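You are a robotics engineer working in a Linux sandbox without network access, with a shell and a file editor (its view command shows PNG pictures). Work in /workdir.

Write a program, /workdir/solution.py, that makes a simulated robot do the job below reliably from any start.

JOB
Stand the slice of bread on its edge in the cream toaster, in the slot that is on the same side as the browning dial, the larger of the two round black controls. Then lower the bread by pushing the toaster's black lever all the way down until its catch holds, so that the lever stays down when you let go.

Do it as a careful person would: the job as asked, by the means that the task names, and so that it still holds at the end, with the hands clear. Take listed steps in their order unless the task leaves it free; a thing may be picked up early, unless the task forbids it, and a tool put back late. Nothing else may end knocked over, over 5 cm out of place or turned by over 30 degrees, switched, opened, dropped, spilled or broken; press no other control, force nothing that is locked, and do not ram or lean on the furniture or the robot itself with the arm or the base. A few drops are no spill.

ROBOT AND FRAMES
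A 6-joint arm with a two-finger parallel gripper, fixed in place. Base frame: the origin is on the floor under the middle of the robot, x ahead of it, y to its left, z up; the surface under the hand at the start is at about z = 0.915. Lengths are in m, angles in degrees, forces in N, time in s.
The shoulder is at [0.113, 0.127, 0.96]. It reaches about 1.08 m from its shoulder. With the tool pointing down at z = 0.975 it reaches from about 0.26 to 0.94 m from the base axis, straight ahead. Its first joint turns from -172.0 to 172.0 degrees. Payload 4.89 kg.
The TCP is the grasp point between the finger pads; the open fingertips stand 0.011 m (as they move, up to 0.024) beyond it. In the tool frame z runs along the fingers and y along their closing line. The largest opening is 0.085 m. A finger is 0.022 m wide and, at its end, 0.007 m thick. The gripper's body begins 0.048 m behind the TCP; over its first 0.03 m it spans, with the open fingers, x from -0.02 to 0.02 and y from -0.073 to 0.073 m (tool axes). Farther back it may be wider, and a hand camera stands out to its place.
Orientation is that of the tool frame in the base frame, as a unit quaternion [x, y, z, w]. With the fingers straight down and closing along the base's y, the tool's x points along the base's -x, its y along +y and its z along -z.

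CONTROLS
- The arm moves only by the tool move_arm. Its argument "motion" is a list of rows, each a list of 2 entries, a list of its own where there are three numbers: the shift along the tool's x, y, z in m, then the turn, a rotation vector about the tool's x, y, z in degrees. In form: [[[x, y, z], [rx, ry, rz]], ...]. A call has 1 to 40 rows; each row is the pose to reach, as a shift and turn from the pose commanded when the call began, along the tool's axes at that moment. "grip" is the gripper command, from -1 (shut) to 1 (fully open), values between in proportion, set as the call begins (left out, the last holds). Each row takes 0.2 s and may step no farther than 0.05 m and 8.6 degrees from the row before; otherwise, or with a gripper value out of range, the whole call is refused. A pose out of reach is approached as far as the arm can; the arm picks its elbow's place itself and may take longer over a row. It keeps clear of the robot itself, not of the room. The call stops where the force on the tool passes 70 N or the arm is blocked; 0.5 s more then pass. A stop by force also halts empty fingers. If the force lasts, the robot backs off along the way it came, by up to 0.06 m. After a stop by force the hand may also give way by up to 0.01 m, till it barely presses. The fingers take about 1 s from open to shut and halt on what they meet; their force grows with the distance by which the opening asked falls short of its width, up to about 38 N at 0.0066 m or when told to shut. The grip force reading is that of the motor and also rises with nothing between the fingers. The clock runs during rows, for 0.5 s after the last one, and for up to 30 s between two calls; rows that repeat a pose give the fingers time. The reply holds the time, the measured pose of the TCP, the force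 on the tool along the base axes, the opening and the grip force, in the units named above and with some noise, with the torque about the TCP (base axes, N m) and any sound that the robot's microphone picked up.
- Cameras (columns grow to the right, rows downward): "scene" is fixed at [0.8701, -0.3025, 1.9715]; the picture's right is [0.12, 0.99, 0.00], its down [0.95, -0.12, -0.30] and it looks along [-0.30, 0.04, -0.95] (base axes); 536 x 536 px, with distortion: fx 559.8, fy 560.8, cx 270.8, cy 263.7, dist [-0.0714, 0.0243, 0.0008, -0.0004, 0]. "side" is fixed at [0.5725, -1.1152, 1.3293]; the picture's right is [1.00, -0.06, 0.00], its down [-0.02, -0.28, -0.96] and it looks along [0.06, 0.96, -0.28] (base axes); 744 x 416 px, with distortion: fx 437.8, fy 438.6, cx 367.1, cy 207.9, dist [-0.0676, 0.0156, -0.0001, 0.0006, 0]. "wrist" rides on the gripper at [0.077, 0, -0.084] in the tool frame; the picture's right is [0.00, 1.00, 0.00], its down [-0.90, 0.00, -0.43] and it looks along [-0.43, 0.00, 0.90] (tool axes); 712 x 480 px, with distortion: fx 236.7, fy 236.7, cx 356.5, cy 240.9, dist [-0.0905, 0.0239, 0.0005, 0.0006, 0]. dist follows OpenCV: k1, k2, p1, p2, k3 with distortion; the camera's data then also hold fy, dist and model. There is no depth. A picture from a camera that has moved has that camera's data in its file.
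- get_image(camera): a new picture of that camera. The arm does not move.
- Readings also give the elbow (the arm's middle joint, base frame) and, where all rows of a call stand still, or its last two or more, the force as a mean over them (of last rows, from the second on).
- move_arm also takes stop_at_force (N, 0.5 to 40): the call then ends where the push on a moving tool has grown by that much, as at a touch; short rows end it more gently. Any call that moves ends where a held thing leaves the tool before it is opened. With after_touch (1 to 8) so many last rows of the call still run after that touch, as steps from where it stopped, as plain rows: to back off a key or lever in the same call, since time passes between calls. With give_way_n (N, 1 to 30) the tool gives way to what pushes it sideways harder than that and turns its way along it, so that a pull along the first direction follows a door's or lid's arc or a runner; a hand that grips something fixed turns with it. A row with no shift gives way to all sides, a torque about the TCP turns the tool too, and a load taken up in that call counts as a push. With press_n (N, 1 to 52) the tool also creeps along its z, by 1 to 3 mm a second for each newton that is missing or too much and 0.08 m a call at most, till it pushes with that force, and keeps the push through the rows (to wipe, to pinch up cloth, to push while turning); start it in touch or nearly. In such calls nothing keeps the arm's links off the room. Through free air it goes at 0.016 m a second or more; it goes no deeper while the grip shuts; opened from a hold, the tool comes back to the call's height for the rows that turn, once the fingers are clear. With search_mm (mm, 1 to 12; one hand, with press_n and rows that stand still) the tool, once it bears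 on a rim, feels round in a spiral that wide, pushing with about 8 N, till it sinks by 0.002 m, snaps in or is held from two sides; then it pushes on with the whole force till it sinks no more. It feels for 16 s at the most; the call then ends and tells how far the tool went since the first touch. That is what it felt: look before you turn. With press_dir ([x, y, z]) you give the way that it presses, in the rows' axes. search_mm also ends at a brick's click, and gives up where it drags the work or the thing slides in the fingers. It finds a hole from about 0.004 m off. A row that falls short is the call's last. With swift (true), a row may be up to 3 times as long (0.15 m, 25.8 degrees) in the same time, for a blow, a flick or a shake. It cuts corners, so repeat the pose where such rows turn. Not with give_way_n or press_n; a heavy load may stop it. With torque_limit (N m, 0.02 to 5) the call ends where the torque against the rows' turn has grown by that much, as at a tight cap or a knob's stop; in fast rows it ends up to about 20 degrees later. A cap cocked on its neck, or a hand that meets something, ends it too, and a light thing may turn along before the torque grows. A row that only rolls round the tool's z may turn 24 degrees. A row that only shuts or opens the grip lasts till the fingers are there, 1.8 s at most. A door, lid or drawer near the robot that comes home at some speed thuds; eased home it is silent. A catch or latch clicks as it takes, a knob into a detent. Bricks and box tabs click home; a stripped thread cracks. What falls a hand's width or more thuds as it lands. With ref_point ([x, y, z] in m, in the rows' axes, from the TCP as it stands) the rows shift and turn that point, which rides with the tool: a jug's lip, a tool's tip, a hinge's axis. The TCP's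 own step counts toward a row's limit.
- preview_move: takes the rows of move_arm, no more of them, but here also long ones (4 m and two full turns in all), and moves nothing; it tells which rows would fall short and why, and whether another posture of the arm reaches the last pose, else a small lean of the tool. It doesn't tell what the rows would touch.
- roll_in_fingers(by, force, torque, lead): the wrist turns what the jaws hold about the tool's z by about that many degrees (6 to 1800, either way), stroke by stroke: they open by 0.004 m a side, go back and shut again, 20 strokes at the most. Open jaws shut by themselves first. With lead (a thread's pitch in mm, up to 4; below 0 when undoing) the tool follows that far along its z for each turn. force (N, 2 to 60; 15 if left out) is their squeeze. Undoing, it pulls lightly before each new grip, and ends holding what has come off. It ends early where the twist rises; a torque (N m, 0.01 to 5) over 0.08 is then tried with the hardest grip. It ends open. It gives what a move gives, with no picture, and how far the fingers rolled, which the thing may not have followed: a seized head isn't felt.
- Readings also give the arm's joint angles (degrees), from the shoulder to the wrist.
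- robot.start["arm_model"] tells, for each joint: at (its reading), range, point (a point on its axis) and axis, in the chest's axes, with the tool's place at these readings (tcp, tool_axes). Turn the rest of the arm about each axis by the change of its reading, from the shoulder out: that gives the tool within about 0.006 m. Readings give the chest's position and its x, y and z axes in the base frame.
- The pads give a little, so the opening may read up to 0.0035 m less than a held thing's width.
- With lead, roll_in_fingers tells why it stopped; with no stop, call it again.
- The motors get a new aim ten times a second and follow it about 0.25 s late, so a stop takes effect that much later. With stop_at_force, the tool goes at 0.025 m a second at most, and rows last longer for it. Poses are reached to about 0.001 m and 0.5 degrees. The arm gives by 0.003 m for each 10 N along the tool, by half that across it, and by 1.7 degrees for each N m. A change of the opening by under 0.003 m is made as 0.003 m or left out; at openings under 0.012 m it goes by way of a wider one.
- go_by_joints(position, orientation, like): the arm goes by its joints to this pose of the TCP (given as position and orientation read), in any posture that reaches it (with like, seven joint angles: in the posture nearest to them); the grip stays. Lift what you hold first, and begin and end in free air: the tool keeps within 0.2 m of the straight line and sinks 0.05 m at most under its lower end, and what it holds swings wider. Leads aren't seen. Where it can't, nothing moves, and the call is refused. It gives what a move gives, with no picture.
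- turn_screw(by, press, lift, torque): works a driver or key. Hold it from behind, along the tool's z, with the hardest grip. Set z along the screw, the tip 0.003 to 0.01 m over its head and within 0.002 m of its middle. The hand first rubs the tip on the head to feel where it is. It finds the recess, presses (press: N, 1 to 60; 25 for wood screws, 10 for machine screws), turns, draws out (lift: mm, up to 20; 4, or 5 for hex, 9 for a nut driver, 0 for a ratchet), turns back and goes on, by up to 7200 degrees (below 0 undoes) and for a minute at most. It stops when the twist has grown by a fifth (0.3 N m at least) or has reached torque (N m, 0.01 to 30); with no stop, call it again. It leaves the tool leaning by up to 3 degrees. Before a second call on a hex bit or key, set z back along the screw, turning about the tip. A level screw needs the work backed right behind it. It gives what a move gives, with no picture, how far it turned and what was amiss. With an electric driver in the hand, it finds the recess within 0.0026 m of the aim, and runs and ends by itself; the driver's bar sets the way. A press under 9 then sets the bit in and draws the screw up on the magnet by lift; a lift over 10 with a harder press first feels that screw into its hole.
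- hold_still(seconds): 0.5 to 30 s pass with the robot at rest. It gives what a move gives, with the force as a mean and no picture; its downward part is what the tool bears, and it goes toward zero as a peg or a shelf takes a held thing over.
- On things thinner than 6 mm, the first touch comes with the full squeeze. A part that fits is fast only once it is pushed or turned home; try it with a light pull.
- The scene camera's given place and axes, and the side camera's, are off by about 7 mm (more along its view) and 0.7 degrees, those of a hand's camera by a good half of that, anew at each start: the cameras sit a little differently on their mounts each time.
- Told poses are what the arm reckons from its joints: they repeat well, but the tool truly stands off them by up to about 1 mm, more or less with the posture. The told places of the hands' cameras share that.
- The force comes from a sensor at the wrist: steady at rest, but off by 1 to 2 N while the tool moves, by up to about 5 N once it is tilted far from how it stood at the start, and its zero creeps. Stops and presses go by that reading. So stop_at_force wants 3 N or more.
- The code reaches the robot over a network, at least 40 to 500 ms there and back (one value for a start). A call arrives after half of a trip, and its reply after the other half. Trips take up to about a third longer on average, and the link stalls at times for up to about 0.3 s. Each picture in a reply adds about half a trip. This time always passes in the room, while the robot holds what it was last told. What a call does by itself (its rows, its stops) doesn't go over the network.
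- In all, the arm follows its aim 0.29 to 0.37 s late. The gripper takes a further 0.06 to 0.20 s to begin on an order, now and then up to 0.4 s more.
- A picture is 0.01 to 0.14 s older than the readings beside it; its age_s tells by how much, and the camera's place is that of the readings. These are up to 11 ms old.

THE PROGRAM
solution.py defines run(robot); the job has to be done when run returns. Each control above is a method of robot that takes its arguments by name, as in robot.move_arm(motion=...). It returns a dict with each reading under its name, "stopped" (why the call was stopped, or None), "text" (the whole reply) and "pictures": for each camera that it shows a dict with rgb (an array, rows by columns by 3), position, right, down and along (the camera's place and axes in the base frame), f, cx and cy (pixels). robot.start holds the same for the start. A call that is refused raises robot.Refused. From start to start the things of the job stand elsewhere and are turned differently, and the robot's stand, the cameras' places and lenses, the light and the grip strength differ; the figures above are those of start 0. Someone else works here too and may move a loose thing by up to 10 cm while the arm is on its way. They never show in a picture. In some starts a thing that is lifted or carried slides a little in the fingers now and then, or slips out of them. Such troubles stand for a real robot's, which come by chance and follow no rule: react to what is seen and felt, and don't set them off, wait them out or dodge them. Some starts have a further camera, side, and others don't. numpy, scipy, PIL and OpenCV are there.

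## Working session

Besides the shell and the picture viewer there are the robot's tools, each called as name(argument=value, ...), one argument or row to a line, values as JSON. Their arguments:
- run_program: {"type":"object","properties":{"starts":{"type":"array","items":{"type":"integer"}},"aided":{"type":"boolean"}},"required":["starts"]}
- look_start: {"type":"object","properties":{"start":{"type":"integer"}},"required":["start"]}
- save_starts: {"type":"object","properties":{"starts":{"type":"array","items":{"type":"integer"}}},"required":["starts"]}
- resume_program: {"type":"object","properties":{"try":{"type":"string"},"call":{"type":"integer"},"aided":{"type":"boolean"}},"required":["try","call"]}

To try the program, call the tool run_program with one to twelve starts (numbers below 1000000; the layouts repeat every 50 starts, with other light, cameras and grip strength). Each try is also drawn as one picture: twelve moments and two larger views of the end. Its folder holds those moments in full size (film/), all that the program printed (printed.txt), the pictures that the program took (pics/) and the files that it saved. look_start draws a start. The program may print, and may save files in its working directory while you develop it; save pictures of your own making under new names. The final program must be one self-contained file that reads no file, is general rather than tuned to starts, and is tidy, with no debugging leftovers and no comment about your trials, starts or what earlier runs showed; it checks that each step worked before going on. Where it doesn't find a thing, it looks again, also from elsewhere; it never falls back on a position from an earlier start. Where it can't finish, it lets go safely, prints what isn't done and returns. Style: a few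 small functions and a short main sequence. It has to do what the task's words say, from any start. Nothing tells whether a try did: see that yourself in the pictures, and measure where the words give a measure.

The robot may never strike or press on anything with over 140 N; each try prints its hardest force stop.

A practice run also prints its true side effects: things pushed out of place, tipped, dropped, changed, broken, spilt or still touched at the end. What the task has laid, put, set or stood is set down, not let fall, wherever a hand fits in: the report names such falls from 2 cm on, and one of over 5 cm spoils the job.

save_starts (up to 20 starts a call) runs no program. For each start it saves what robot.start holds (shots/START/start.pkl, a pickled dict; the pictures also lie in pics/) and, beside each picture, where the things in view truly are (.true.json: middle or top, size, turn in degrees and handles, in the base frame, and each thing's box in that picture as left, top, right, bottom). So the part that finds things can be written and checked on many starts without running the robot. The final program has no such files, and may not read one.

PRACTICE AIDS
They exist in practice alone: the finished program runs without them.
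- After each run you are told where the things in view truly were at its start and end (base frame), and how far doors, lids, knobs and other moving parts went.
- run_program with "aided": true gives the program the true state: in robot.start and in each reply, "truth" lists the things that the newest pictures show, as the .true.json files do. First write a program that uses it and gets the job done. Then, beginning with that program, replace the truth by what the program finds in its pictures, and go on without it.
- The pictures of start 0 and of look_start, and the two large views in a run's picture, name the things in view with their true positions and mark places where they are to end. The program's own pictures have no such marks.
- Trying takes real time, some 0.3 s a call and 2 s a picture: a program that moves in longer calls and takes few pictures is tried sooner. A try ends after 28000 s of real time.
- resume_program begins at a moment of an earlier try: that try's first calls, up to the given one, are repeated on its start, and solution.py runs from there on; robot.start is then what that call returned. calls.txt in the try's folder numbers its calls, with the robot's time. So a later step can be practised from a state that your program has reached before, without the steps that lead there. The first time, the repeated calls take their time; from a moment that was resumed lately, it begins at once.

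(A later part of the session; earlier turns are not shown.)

View /workdir/m41.png

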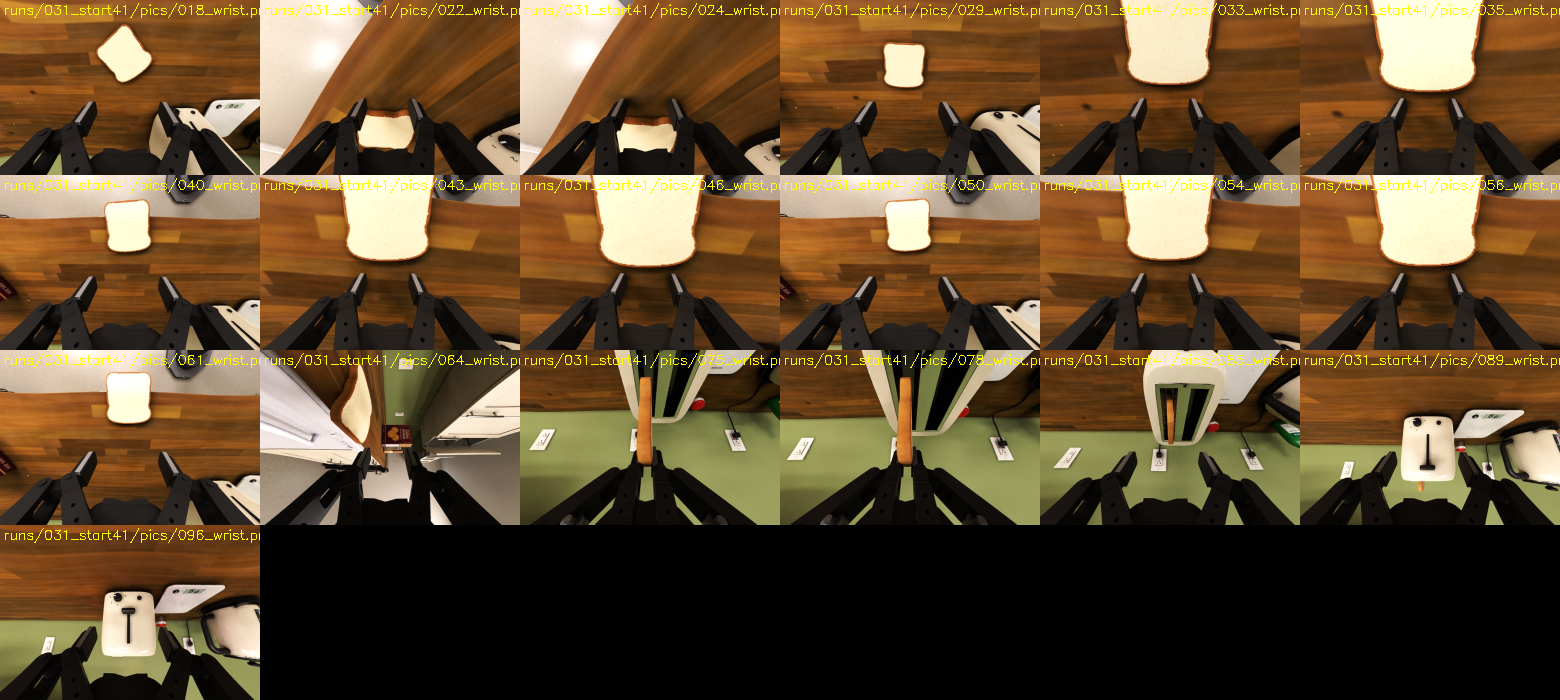

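View /workdir/runs/031_start43/film.png

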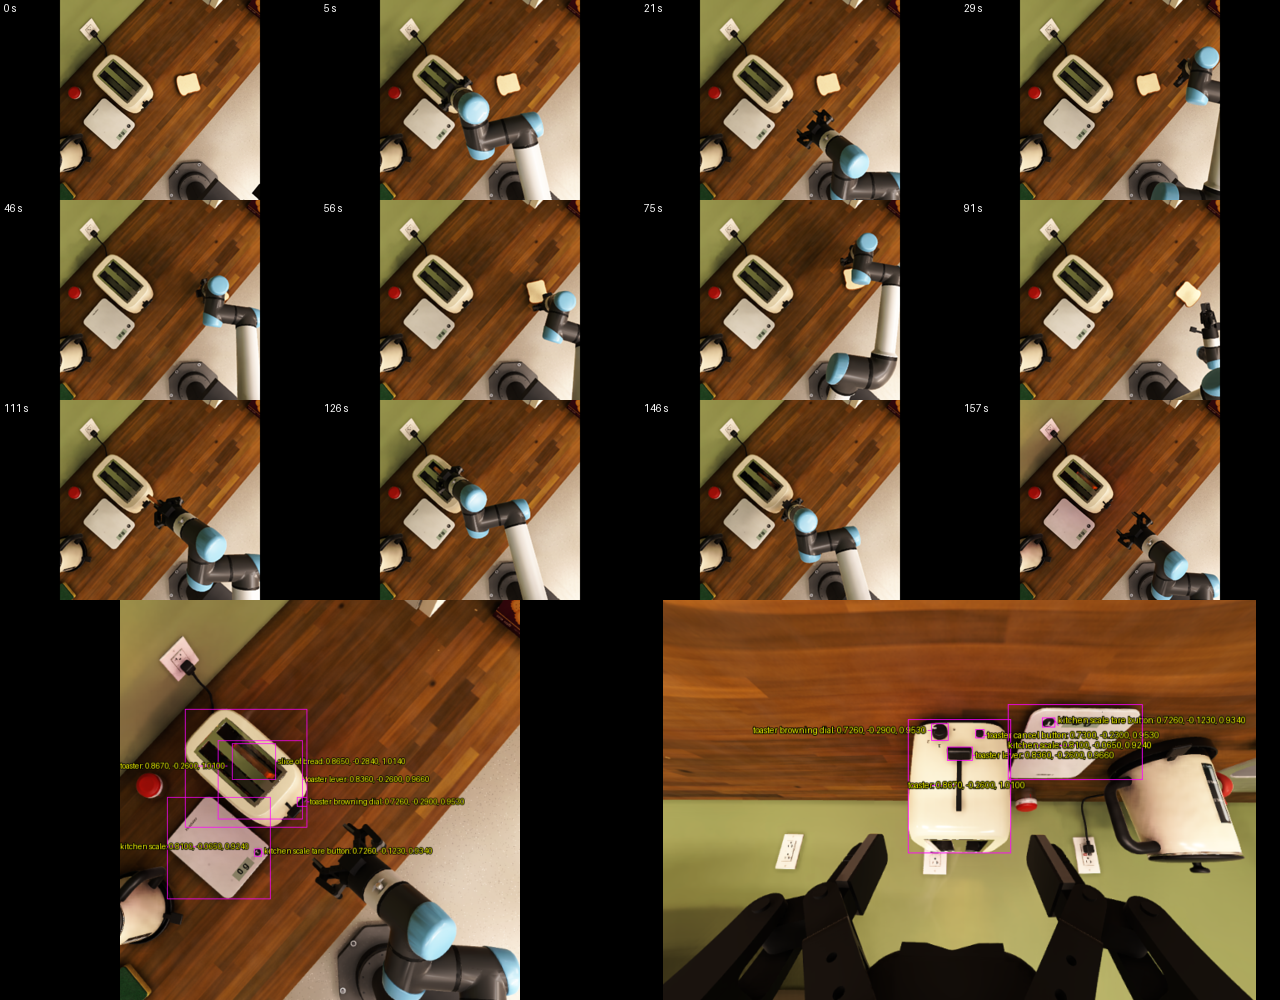

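run_program(
  starts=[1232,1311,1400,1502,1604,1706,1808,1910,2013,2116],
)

```text
start 1232: the program ran to its end; ended at 107 s after 66 calls; force stops 0; side effects: none; picture: runs/032_start1232/film.png
truly, at the start (base frame, m): slice of bread middle [0.701, -0.548, 0.922]; right toaster slot top [0.917, -0.288, 1.035], turned 0.0 degrees; toaster lever middle [0.886, -0.26, 1.041], slid to -0.0 (shut 0.0, open 0.076)
truly, at the end (base frame, m): slice of bread middle [0.911, -0.282, 1.009]; right toaster slot top [0.917, -0.288, 0.96], turned 0.0 degrees; toaster lever middle [0.886, -0.26, 0.966], slid to 0.0754 (shut 0.0, open 0.076); toaster browning dial middle [0.776, -0.29, 0.953], turned to 100.0 degrees (shut 0.0, open 250.0); toaster cancel button middle [0.78, -0.23, 0.953], slid to -0.0 (shut 0.0, open 0.002); kitchen scale tare button middle [0.776, -0.123, 0.934], slid to -0.0 (shut 0.0, open 0.002); toaster middle [0.917, -0.26, 1.01], turned -90.0 degrees; kitchen scale middle [0.86, -0.065, 0.924], turned -88.0 degrees; left top drawer middle [0.753, -0.021, 0.79], slid to 0.0 (shut 0.0, open 0.48)
truly, parts that move: toaster lever slides from 0 (shut) to 76 (open) mm: -0 at the start, -0 to 75.8 on the way, 75.4 at the end; toaster browning dial turns from 0 (shut) to 250 (open) degrees: 100 at the start, 100 to 100 on the way, 100 at the end; kitchen scale tare button slides from 0 (shut) to 2 (open) mm: -0 at the start, -0 to -0 on the way, -0 at the end; dial turns from 0 (shut) to 355 (open) degrees: 0 at the start, 0 to 0 on the way, 0 at the end; toaster cancel button slides from 0 (shut) to 2 (open) mm: -0 at the start, -0 to -0 on the way, -0 at the end; left top drawer slides from 0 (shut) to 480 (open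) mm: 0 at the start, 0 to 0 on the way, 0 at the end; kettle switch turns from 0 (shut) to 14 (open) degrees: 0 at the start, 0 to 0 on the way, 0 at the end; dishwasher door turns from 0 (shut) to 89 (open) degrees: -0 at the start, -0 to -0 on the way, -0 at the end
Done: the bread stands in the dial-side slot and the lever is latched.

start 1311: the program ran to its end; ended at 107 s after 65 calls; force stops 0; side effects: none; picture: runs/032_start1311/film.png
truly, at the start (base frame, m): slice of bread middle [0.68, -0.442, 0.922]; right toaster slot top [0.917, -0.238, 1.035], turned 0.0 degrees; toaster lever middle [0.886, -0.21, 1.041], slid to -0.0 (shut 0.0, open 0.076)
truly, at the end (base frame, m): slice of bread middle [0.919, -0.232, 1.009]; toaster lever middle [0.886, -0.21, 0.966], slid to 0.0754 (shut 0.0, open 0.076); toaster browning dial middle [0.777, -0.24, 0.953], turned to 100.0 degrees (shut 0.0, open 250.0); toaster cancel button middle [0.78, -0.18, 0.953], slid to -0.0 (shut 0.0, open 0.002); kitchen scale tare button middle [0.776, -0.073, 0.934], slid to -0.0 (shut 0.0, open 0.002); toaster middle [0.917, -0.21, 1.01], turned -90.0 degrees; kitchen scale middle [0.86, -0.015, 0.924], turned -88.0 degrees; left top drawer middle [0.753, 0.029, 0.79], slid to 0.0 (shut 0.0, open 0.48)
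truly, parts that move: toaster lever slides from 0 (shut) to 76 (open) mm: -0 at the start, -0 to 75.7 on the way, 75.4 at the end; toaster browning dial turns from 0 (shut) to 250 (open) degrees: 100 at the start, 100 to 100 on the way, 100 at the end; kitchen scale tare button slides from 0 (shut) to 2 (open) mm: -0 at the start, -0 to -0 on the way, -0 at the end; dial turns from 0 (shut) to 355 (open) degrees: 0 at the start, 0 to 0 on the way, 0 at the end; toaster cancel button slides from 0 (shut) to 2 (open) mm: -0 at the start, -0 to -0 on the way, -0 at the end; left top drawer slides from 0 (shut) to 480 (open) mm: 0 at the start, 0 to 0 on the way, 0 at the end; kettle switch turns from 0 (shut) to 14 (open) degrees: 0 at the start, 0 to 0 on the way, 0 at the end; dishwasher door turns from 0 (shut) to 89 (open) degrees: -0 at the start, -0 to -0 on the way, -0 at the end
Done: the bread stands in the dial-side slot and the lever is latched.

start 1400: the program ran to its end; ended at 110 s after 65 calls; force stops 0; side effects: none; picture: runs/032_start1400/film.png
truly, at the start (base frame, m): slice of bread middle [0.664, -0.519, 0.922]; right toaster slot top [0.817, -0.288, 1.035], turned 0.0 degrees; toaster lever middle [0.786, -0.26, 1.041], slid to -0.0 (shut 0.0, open 0.076)
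truly, at the end (base frame, m): slice of bread middle [0.819, -0.282, 1.009]; right toaster slot top [0.817, -0.288, 0.96], turned 0.0 degrees; toaster lever middle [0.786, -0.26, 0.966], slid to 0.0754 (shut 0.0, open 0.076); toaster browning dial middle [0.676, -0.29, 0.953], turned to 100.0 degrees (shut 0.0, open 250.0); toaster cancel button middle [0.68, -0.23, 0.953], slid to -0.0 (shut 0.0, open 0.002); kitchen scale tare button middle [0.676, -0.123, 0.934], slid to -0.0 (shut 0.0, open 0.002); toaster middle [0.817, -0.26, 1.01], turned -90.0 degrees; kitchen scale middle [0.76, -0.065, 0.924], turned -88.0 degrees; left top drawer middle [0.653, -0.021, 0.79], slid to 0.0 (shut 0.0, open 0.48)
truly, parts that move: toaster lever slides from 0 (shut) to 76 (open) mm: -0 at the start, -0 to 75.6 on the way, 75.4 at the end; toaster cancel button slides from 0 (shut) to 2 (open) mm: -0 at the start, -0 to -0 on the way, -0 at the end; toaster browning dial turns from 0 (shut) to 250 (open) degrees: 100 at the start, 100 to 100 on the way, 100 at the end; kitchen scale tare button slides from 0 (shut) to 2 (open) mm: -0 at the start, -0 to -0 on the way, -0 at the end; dial turns from 0 (shut) to 355 (open) degrees: 0 at the start, 0 to 0 on the way, 0 at the end; kettle lid turns from 0 (shut) to 82 (open) degrees: -0 at the start, -0 to -0 on the way, -0 at the end; kettle switch turns from 0 (shut) to 14 (open) degrees: 0 at the start, 0 to 0 on the way, 0 at the end; left top drawer slides from 0 (shut) to 480 (open) mm: 0 at the start, 0 to 0 on the way, 0 at the end
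Done: the bread stands in the dial-side slot and the lever is latched.

start 1502: the program ran to its end; ended at 113 s after 65 calls; force stops 0; side effects: none; picture: runs/032_start1502/film.png
truly, at the start (base frame, m): slice of bread middle [0.569, -0.422, 0.922]; right toaster slot top [0.867, -0.288, 1.035], turned 0.0 degrees; toaster lever middle [0.836, -0.26, 1.041], slid to -0.0 (shut 0.0, open 0.076)
truly, at the end (base frame, m): slice of bread middle [0.864, -0.283, 1.014]; toaster lever middle [0.836, -0.26, 0.966], slid to 0.0754 (shut 0.0, open 0.076); toaster browning dial middle [0.726, -0.29, 0.953], turned to 100.0 degrees (shut 0.0, open 250.0); toaster cancel button middle [0.73, -0.23, 0.953], slid to -0.0 (shut 0.0, open 0.002); kitchen scale tare button middle [0.726, -0.123, 0.934], slid to -0.0 (shut 0.0, open 0.002); toaster middle [0.867, -0.26, 1.01], turned -90.0 degrees; kitchen scale middle [0.81, -0.065, 0.924], turned -88.0 degrees; left top drawer middle [0.703, -0.021, 0.79], slid to 0.0 (shut 0.0, open 0.48)
truly, parts that move: toaster lever slides from 0 (shut) to 76 (open) mm: -0 at the start, -0 to 75.7 on the way, 75.4 at the end; toaster cancel button slides from 0 (shut) to 2 (open) mm: -0 at the start, -0 to -0 on the way, -0 at the end; toaster browning dial turns from 0 (shut) to 250 (open) degrees: 100 at the start, 100 to 100 on the way, 100 at the end; kitchen scale tare button slides from 0 (shut) to 2 (open) mm: -0 at the start, -0 to -0 on the way, -0 at the end; dial turns from 0 (shut) to 355 (open) degrees: 0 at the start, 0 to 0 on the way, 0 at the end; left top drawer slides from 0 (shut) to 480 (open) mm: 0 at the start, 0 to 0 on the way, 0 at the end; kettle switch turns from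 0 (shut) to 14 (open) degrees: 0 at the start, 0 to 0 on the way, 0 at the end; dishwasher door turns from 0 (shut) to 89 (open) degrees: -0 at the start, -0 to -0 on the way, -0 at the end
Done: the bread stands in the dial-side slot and the lever is latched.

start 1604: the program ran to its end; ended at 119 s after 74 calls; force stops 0; side effects: none; picture: runs/032_start1604/film.png
truly, at the start (base frame, m): slice of bread middle [0.697, -0.499, 0.922]; right toaster slot top [0.817, -0.238, 1.035], turned 0.0 degrees; toaster lever middle [0.786, -0.21, 1.041], slid to -0.0 (shut 0.0, open 0.076)
truly, at the end (base frame, m): slice of bread middle [0.814, -0.237, 1.015]; toaster lever middle [0.786, -0.21, 0.966], slid to 0.0754 (shut 0.0, open 0.076); toaster browning dial middle [0.677, -0.24, 0.953], turned to 100.0 degrees (shut 0.0, open 250.0); toaster cancel button middle [0.68, -0.18, 0.953], slid to -0.0 (shut 0.0, open 0.002); kitchen scale tare button middle [0.676, -0.073, 0.934], slid to -0.0 (shut 0.0, open 0.002); toaster middle [0.817, -0.21, 1.01], turned -90.0 degrees; kitchen scale middle [0.76, -0.015, 0.924], turned -88.0 degrees; left top drawer middle [0.653, 0.029, 0.79], slid to 0.0 (shut 0.0, open 0.48)
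truly, parts that move: toaster lever slides from 0 (shut) to 76 (open) mm: -0 at the start, -0 to 75.7 on the way, 75.4 at the end; toaster browning dial turns from 0 (shut) to 250 (open) degrees: 100 at the start, 100 to 100 on the way, 100 at the end; toaster cancel button slides from 0 (shut) to 2 (open) mm: -0 at the start, -0 to -0 on the way, -0 at the end; kitchen scale tare button slides from 0 (shut) to 2 (open) mm: -0 at the start, -0 to -0 on the way, -0 at the end; dial turns from 0 (shut) to 355 (open) degrees: 0 at the start, 0 to 0 on the way, 0 at the end; left top drawer slides from 0 (shut) to 480 (open) mm: 0 at the start, 0 to 0 on the way, 0 at the end; kettle switch turns from 0 (shut) to 14 (open) degrees: 0 at the start, 0 to 0 on the way, 0 at the end; cracker box flap turns from 0 (shut) to 190 (open) degrees: -0 at the start, -0 to -0 on the way, -0 at the end
Done: the bread stands in the dial-side slot and the lever is latched.

start 1706: the program ran to its end; ended at 108 s after 65 calls; force stops 0; side effects: none; picture: runs/032_start1706/film.png
truly, at the start (base frame, m): slice of bread middle [0.649, -0.405, 0.922]; right toaster slot top [0.867, -0.238, 1.035], turned 0.0 degrees; toaster lever middle [0.836, -0.21, 1.041], slid to -0.0 (shut 0.0, open 0.076)
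truly, at the end (base frame, m): slice of bread middle [0.87, -0.232, 1.009]; toaster lever middle [0.836, -0.21, 0.966], slid to 0.0754 (shut 0.0, open 0.076); toaster browning dial middle [0.726, -0.24, 0.953], turned to 100.0 degrees (shut 0.0, open 250.0); toaster cancel button middle [0.73, -0.18, 0.953], slid to -0.0 (shut 0.0, open 0.002); kitchen scale tare button middle [0.726, -0.073, 0.934], slid to -0.0 (shut 0.0, open 0.002); toaster middle [0.867, -0.21, 1.01], turned -90.0 degrees; kitchen scale middle [0.81, -0.015, 0.924], turned -88.0 degrees
truly, parts that move: toaster lever slides from 0 (shut) to 76 (open) mm: -0 at the start, -0 to 75.6 on the way, 75.4 at the end; toaster browning dial turns from 0 (shut) to 250 (open) degrees: 100 at the start, 100 to 100 on the way, 100 at the end; toaster cancel button slides from 0 (shut) to 2 (open) mm: -0 at the start, -0 to -0 on the way, -0 at the end; kitchen scale tare button slides from 0 (shut) to 2 (open) mm: -0 at the start, -0 to -0 on the way, -0 at the end; dial turns from 0 (shut) to 355 (open) degrees: 0 at the start, 0 to 0 on the way, 0 at the end; kettle switch turns from 0 (shut) to 14 (open) degrees: 0 at the start, 0 to 0 on the way, 0 at the end; cracker box flap turns from 0 (shut) to 190 (open) degrees: -0 at the start, -0 to -0 on the way, -0 at the end; dishwasher heat dry button slides from 0 (shut) to 2 (open) mm: -0 at the start, -0 to -0 on the way, -0 at the end
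Done: the bread stands in the dial-side slot and the lever is latched.

start 1808: the program ran to its end; ended at 99 s after 56 calls; force stops 0; side effects: none; picture: runs/032_start1808/film.png
truly, at the start (base frame, m): slice of bread middle [0.532, -0.583, 0.922]; right toaster slot top [0.817, -0.338, 1.035], turned 0.0 degrees; toaster lever middle [0.786, -0.31, 1.041], slid to -0.0 (shut 0.0, open 0.076); toaster browning dial middle [0.677, -0.34, 0.953], turned to 100.0 degrees (shut 0.0, open 250.0); toaster cancel button middle [0.68, -0.28, 0.953], slid to -0.0 (shut 0.0, open 0.002)
truly, at the end (base frame, m): slice of bread middle [0.811, -0.332, 1.009]; right toaster slot top [0.817, -0.338, 0.96], turned 0.0 degrees; toaster lever middle [0.786, -0.31, 0.966], slid to 0.0754 (shut 0.0, open 0.076); toaster browning dial middle [0.677, -0.34, 0.953], turned to 100.0 degrees (shut 0.0, open 250.0); toaster cancel button middle [0.68, -0.28, 0.953], slid to -0.0 (shut 0.0, open 0.002); kitchen scale tare button middle [0.676, -0.173, 0.934], slid to -0.0 (shut 0.0, open 0.002); toaster middle [0.817, -0.31, 1.01], turned -90.0 degrees; kitchen scale middle [0.76, -0.115, 0.924], turned -88.0 degrees
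truly, parts that move: toaster lever slides from 0 (shut) to 76 (open) mm: -0 at the start, -0 to 75.7 on the way, 75.4 at the end; toaster browning dial turns from 0 (shut) to 250 (open) degrees: 100 at the start, 100 to 100 on the way, 100 at the end; toaster cancel button slides from 0 (shut) to 2 (open) mm: -0 at the start, -0 to -0 on the way, -0 at the end; kitchen scale tare button slides from 0 (shut) to 2 (open) mm: -0 at the start, -0 to -0 on the way, -0 at the end; dial turns from 0 (shut) to 355 (open) degrees: 0 at the start, 0 to 0 on the way, 0 at the end; kettle switch turns from 0 (shut) to 14 (open) degrees: 0 at the start, 0 to 0 on the way, 0 at the end; dishwasher heat dry button slides from 0 (shut) to 2 (open) mm: -0 at the start, -0 to -0 on the way, -0 at the end; dishwasher normal button slides from 0 (shut) to 2 (open) mm: -0 at the start, -0 to -0 on the way, -0 at the end
Done: the bread stands in the dial-side slot and the lever is latched.

start 1910: the program ran to its end; ended at 114 s after 65 calls; force stops 0; side effects: none; picture: runs/032_start1910/film.png
truly, at the start (base frame, m): slice of bread middle [0.599, -0.346, 0.922]; right toaster slot top [0.867, -0.238, 1.035], turned 0.0 degrees; toaster lever middle [0.836, -0.21, 1.041], slid to -0.0 (shut 0.0, open 0.076)
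truly, at the end (base frame, m): slice of bread middle [0.863, -0.232, 1.009]; toaster lever middle [0.836, -0.21, 0.966], slid to 0.0754 (shut 0.0, open 0.076); toaster browning dial middle [0.726, -0.24, 0.953], turned to 100.0 degrees (shut 0.0, open 250.0); toaster cancel button middle [0.73, -0.18, 0.953], slid to -0.0 (shut 0.0, open 0.002); kitchen scale tare button middle [0.726, -0.073, 0.934], slid to -0.0 (shut 0.0, open 0.002); toaster middle [0.867, -0.21, 1.01], turned -90.0 degrees; kitchen scale middle [0.81, -0.015, 0.924], turned -88.0 degrees
truly, parts that move: toaster lever slides from 0 (shut) to 76 (open) mm: -0 at the start, -0 to 75.7 on the way, 75.4 at the end; toaster browning dial turns from 0 (shut) to 250 (open) degrees: 100 at the start, 100 to 100 on the way, 100 at the end; kitchen scale tare button slides from 0 (shut) to 2 (open) mm: -0 at the start, -0 to -0 on the way, -0 at the end; dial turns from 0 (shut) to 355 (open) degrees: 0 at the start, 0 to 0 on the way, 0 at the end; toaster cancel button slides from 0 (shut) to 2 (open) mm: -0 at the start, -0 to -0 on the way, -0 at the end; kettle switch turns from 0 (shut) to 14 (open) degrees: 0 at the start, 0 to 0 on the way, 0 at the end; dishwasher heat dry button slides from 0 (shut) to 2 (open) mm: -0 at the start, -0 to -0 on the way, -0 at the end; dishwasher normal button slides from 0 (shut) to 2 (open) mm: -0 at the start, -0 to -0 on the way, -0 at the end
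Done: the bread stands in the dial-side slot and the lever is latched.

start 2013: the program ran to its end; ended at 110 s after 66 calls; force stops 0; side effects: none; picture: runs/032_start2013/film.png
truly, at the start (base frame, m): slice of bread middle [0.608, -0.41, 0.922]; right toaster slot top [0.817, -0.238, 1.035], turned 0.0 degrees; toaster lever middle [0.786, -0.21, 1.041], slid to -0.0 (shut 0.0, open 0.076)
truly, at the end (base frame, m): slice of bread middle [0.814, -0.234, 1.014]; toaster lever middle [0.786, -0.21, 0.966], slid to 0.0754 (shut 0.0, open 0.076); toaster browning dial middle [0.677, -0.24, 0.953], turned to 100.0 degrees (shut 0.0, open 250.0); toaster cancel button middle [0.68, -0.18, 0.953], slid to -0.0 (shut 0.0, open 0.002); kitchen scale tare button middle [0.676, -0.073, 0.934], slid to -0.0 (shut 0.0, open 0.002); toaster middle [0.817, -0.21, 1.01], turned -90.0 degrees; kitchen scale middle [0.76, -0.015, 0.924], turned -88.0 degrees; left top drawer middle [0.653, 0.029, 0.79], slid to 0.0 (shut 0.0, open 0.48)
truly, parts that move: toaster lever slides from 0 (shut) to 76 (open) mm: -0 at the start, -0 to 75.7 on the way, 75.4 at the end; toaster browning dial turns from 0 (shut) to 250 (open) degrees: 100 at the start, 100 to 100 on the way, 100 at the end; toaster cancel button slides from 0 (shut) to 2 (open) mm: -0 at the start, -0 to -0 on the way, -0 at the end; kitchen scale tare button slides from 0 (shut) to 2 (open) mm: -0 at the start, -0 to -0 on the way, -0 at the end; dial turns from 0 (shut) to 355 (open) degrees: 0 at the start, 0 to 0 on the way, 0 at the end; left top drawer slides from 0 (shut) to 480 (open) mm: 0 at the start, 0 to 0 on the way, 0 at the end; kettle switch turns from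 0 (shut) to 14 (open) degrees: 0 at the start, 0 to 0 on the way, 0 at the end; dishwasher door turns from 0 (shut) to 89 (open) degrees: -0 at the start, -0 to -0 on the way, -0 at the end
Done: the bread stands in the dial-side slot and the lever is latched.

start 2116: the program ran to its end; ended at 120 s after 77 calls; force stops 0; side effects: none; picture: runs/032_start2116/film.png
truly, at the start (base frame, m): slice of bread middle [0.807, -0.588, 0.922]; right toaster slot top [0.917, -0.338, 1.035], turned 0.0 degrees; toaster lever middle [0.886, -0.31, 1.041], slid to -0.0 (shut 0.0, open 0.076)
truly, at the end (base frame, m): slice of bread middle [0.911, -0.333, 1.009]; toaster lever middle [0.886, -0.31, 0.966], slid to 0.0754 (shut 0.0, open 0.076); toaster browning dial middle [0.777, -0.34, 0.953], turned to 100.0 degrees (shut 0.0, open 250.0); toaster cancel button middle [0.78, -0.28, 0.953], slid to -0.0 (shut 0.0, open 0.002); kitchen scale tare button middle [0.776, -0.173, 0.934], slid to -0.0 (shut 0.0, open 0.002); toaster middle [0.917, -0.31, 1.01], turned -90.0 degrees; kitchen scale middle [0.86, -0.115, 0.924], turned -88.0 degrees; left top drawer middle [0.753, -0.071, 0.79], slid to 0.0 (shut 0.0, open 0.48)
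truly, parts that move: toaster lever slides from 0 (shut) to 76 (open) mm: -0 at the start, -0 to 75.7 on the way, 75.4 at the end; toaster browning dial turns from 0 (shut) to 250 (open) degrees: 100 at the start, 100 to 100 on the way, 100 at the end; kitchen scale tare button slides from 0 (shut) to 2 (open) mm: -0 at the start, -0 to -0 on the way, -0 at the end; dial turns from 0 (shut) to 355 (open) degrees: 0 at the start, 0 to 0 on the way, 0 at the end; toaster cancel button slides from 0 (shut) to 2 (open) mm: -0 at the start, -0 to -0 on the way, -0 at the end; left top drawer slides from 0 (shut) to 480 (open) mm: 0 at the start, 0 to 0 on the way, 0 at the end; kettle switch turns from 0 (shut) to 14 (open) degrees: 0 at the start, 0 to 0 on the way, 0 at the end; dishwasher door turns from 0 (shut) to 89 (open) degrees: -0 at the start, -0 to -0 on the way, -0 at the end
Done: the bread stands in the dial-side slot and the lever is latched.
```

```bash
cd /workdir && for d in runs/032_*; do echo -n "$d: "; awk '{c=substr($4,1,1); printf "%s", c}' $d/calls.txt; echo; done; cmp solution.py final_v2.py
```

```text
runs/032_start1232: gmgmgmgmmggmggmgppmgmgmmmgpmgmgmmmgmgmmmmhmmhgmgmmmmmgmmgmmmmmgmmm
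runs/032_start1311: gmgmgmgmmggmggmgpmgmgmmmgpmgmgmmmgmgmmmmhmmhgmgmmmmmgmmgmmmmmgmmm
runs/032_start1400: gmgmgmgmmggmggmgpmgmgmmmgpmgmgmmmgmgmmmmhmmhgmgmmmmmgmmgmmmmmgmmm
runs/032_start1502: gmgmgmgmmggmggmgpmgmgmmmgpmgmgmmmgmgmmmmhmmhgmgmmmmmgmmgmmmmmgmmm
runs/032_start1604: gmgmgmgmmggmggmgpmgmgmmmgpmgmgmmmgpmgmgmmmgmgmmmmhmmhgmgmmmmmgmmgmmmmmgmmm
runs/032_start1706: gmgmgmgmmggmggmgpmgmgmmmgpmgmgmmmgmgmmmmhmmhgmgmmmmmgmmgmmmmmgmmm
runs/032_start1808: gmgmgmgmmggmggmgpmgmgmmmgmgmmmmhmmhgmgmmmmmgmmgmmmmmgmmm
runs/032_start1910: gmgmgmgmmggmggmgpmgmgmmmgpmgmgmmmgmgmmmmhmmhgmgmmmmmgmmgmmmmmgmmm
runs/032_start2013: gmgmgmgmmggmggmgpmgmgmmmgpmgmgmmmgmgmmmmhmhmhgmgmmmmmgmmgmmmmmgmmm
runs/032_start2116: gmgmgmgmmggmggmgppppmgmmmmgppmgmgmmmgpmgmgmmmgmgmmmmhmmhgmgmmmmmgmmgmmmmmgmmm
```

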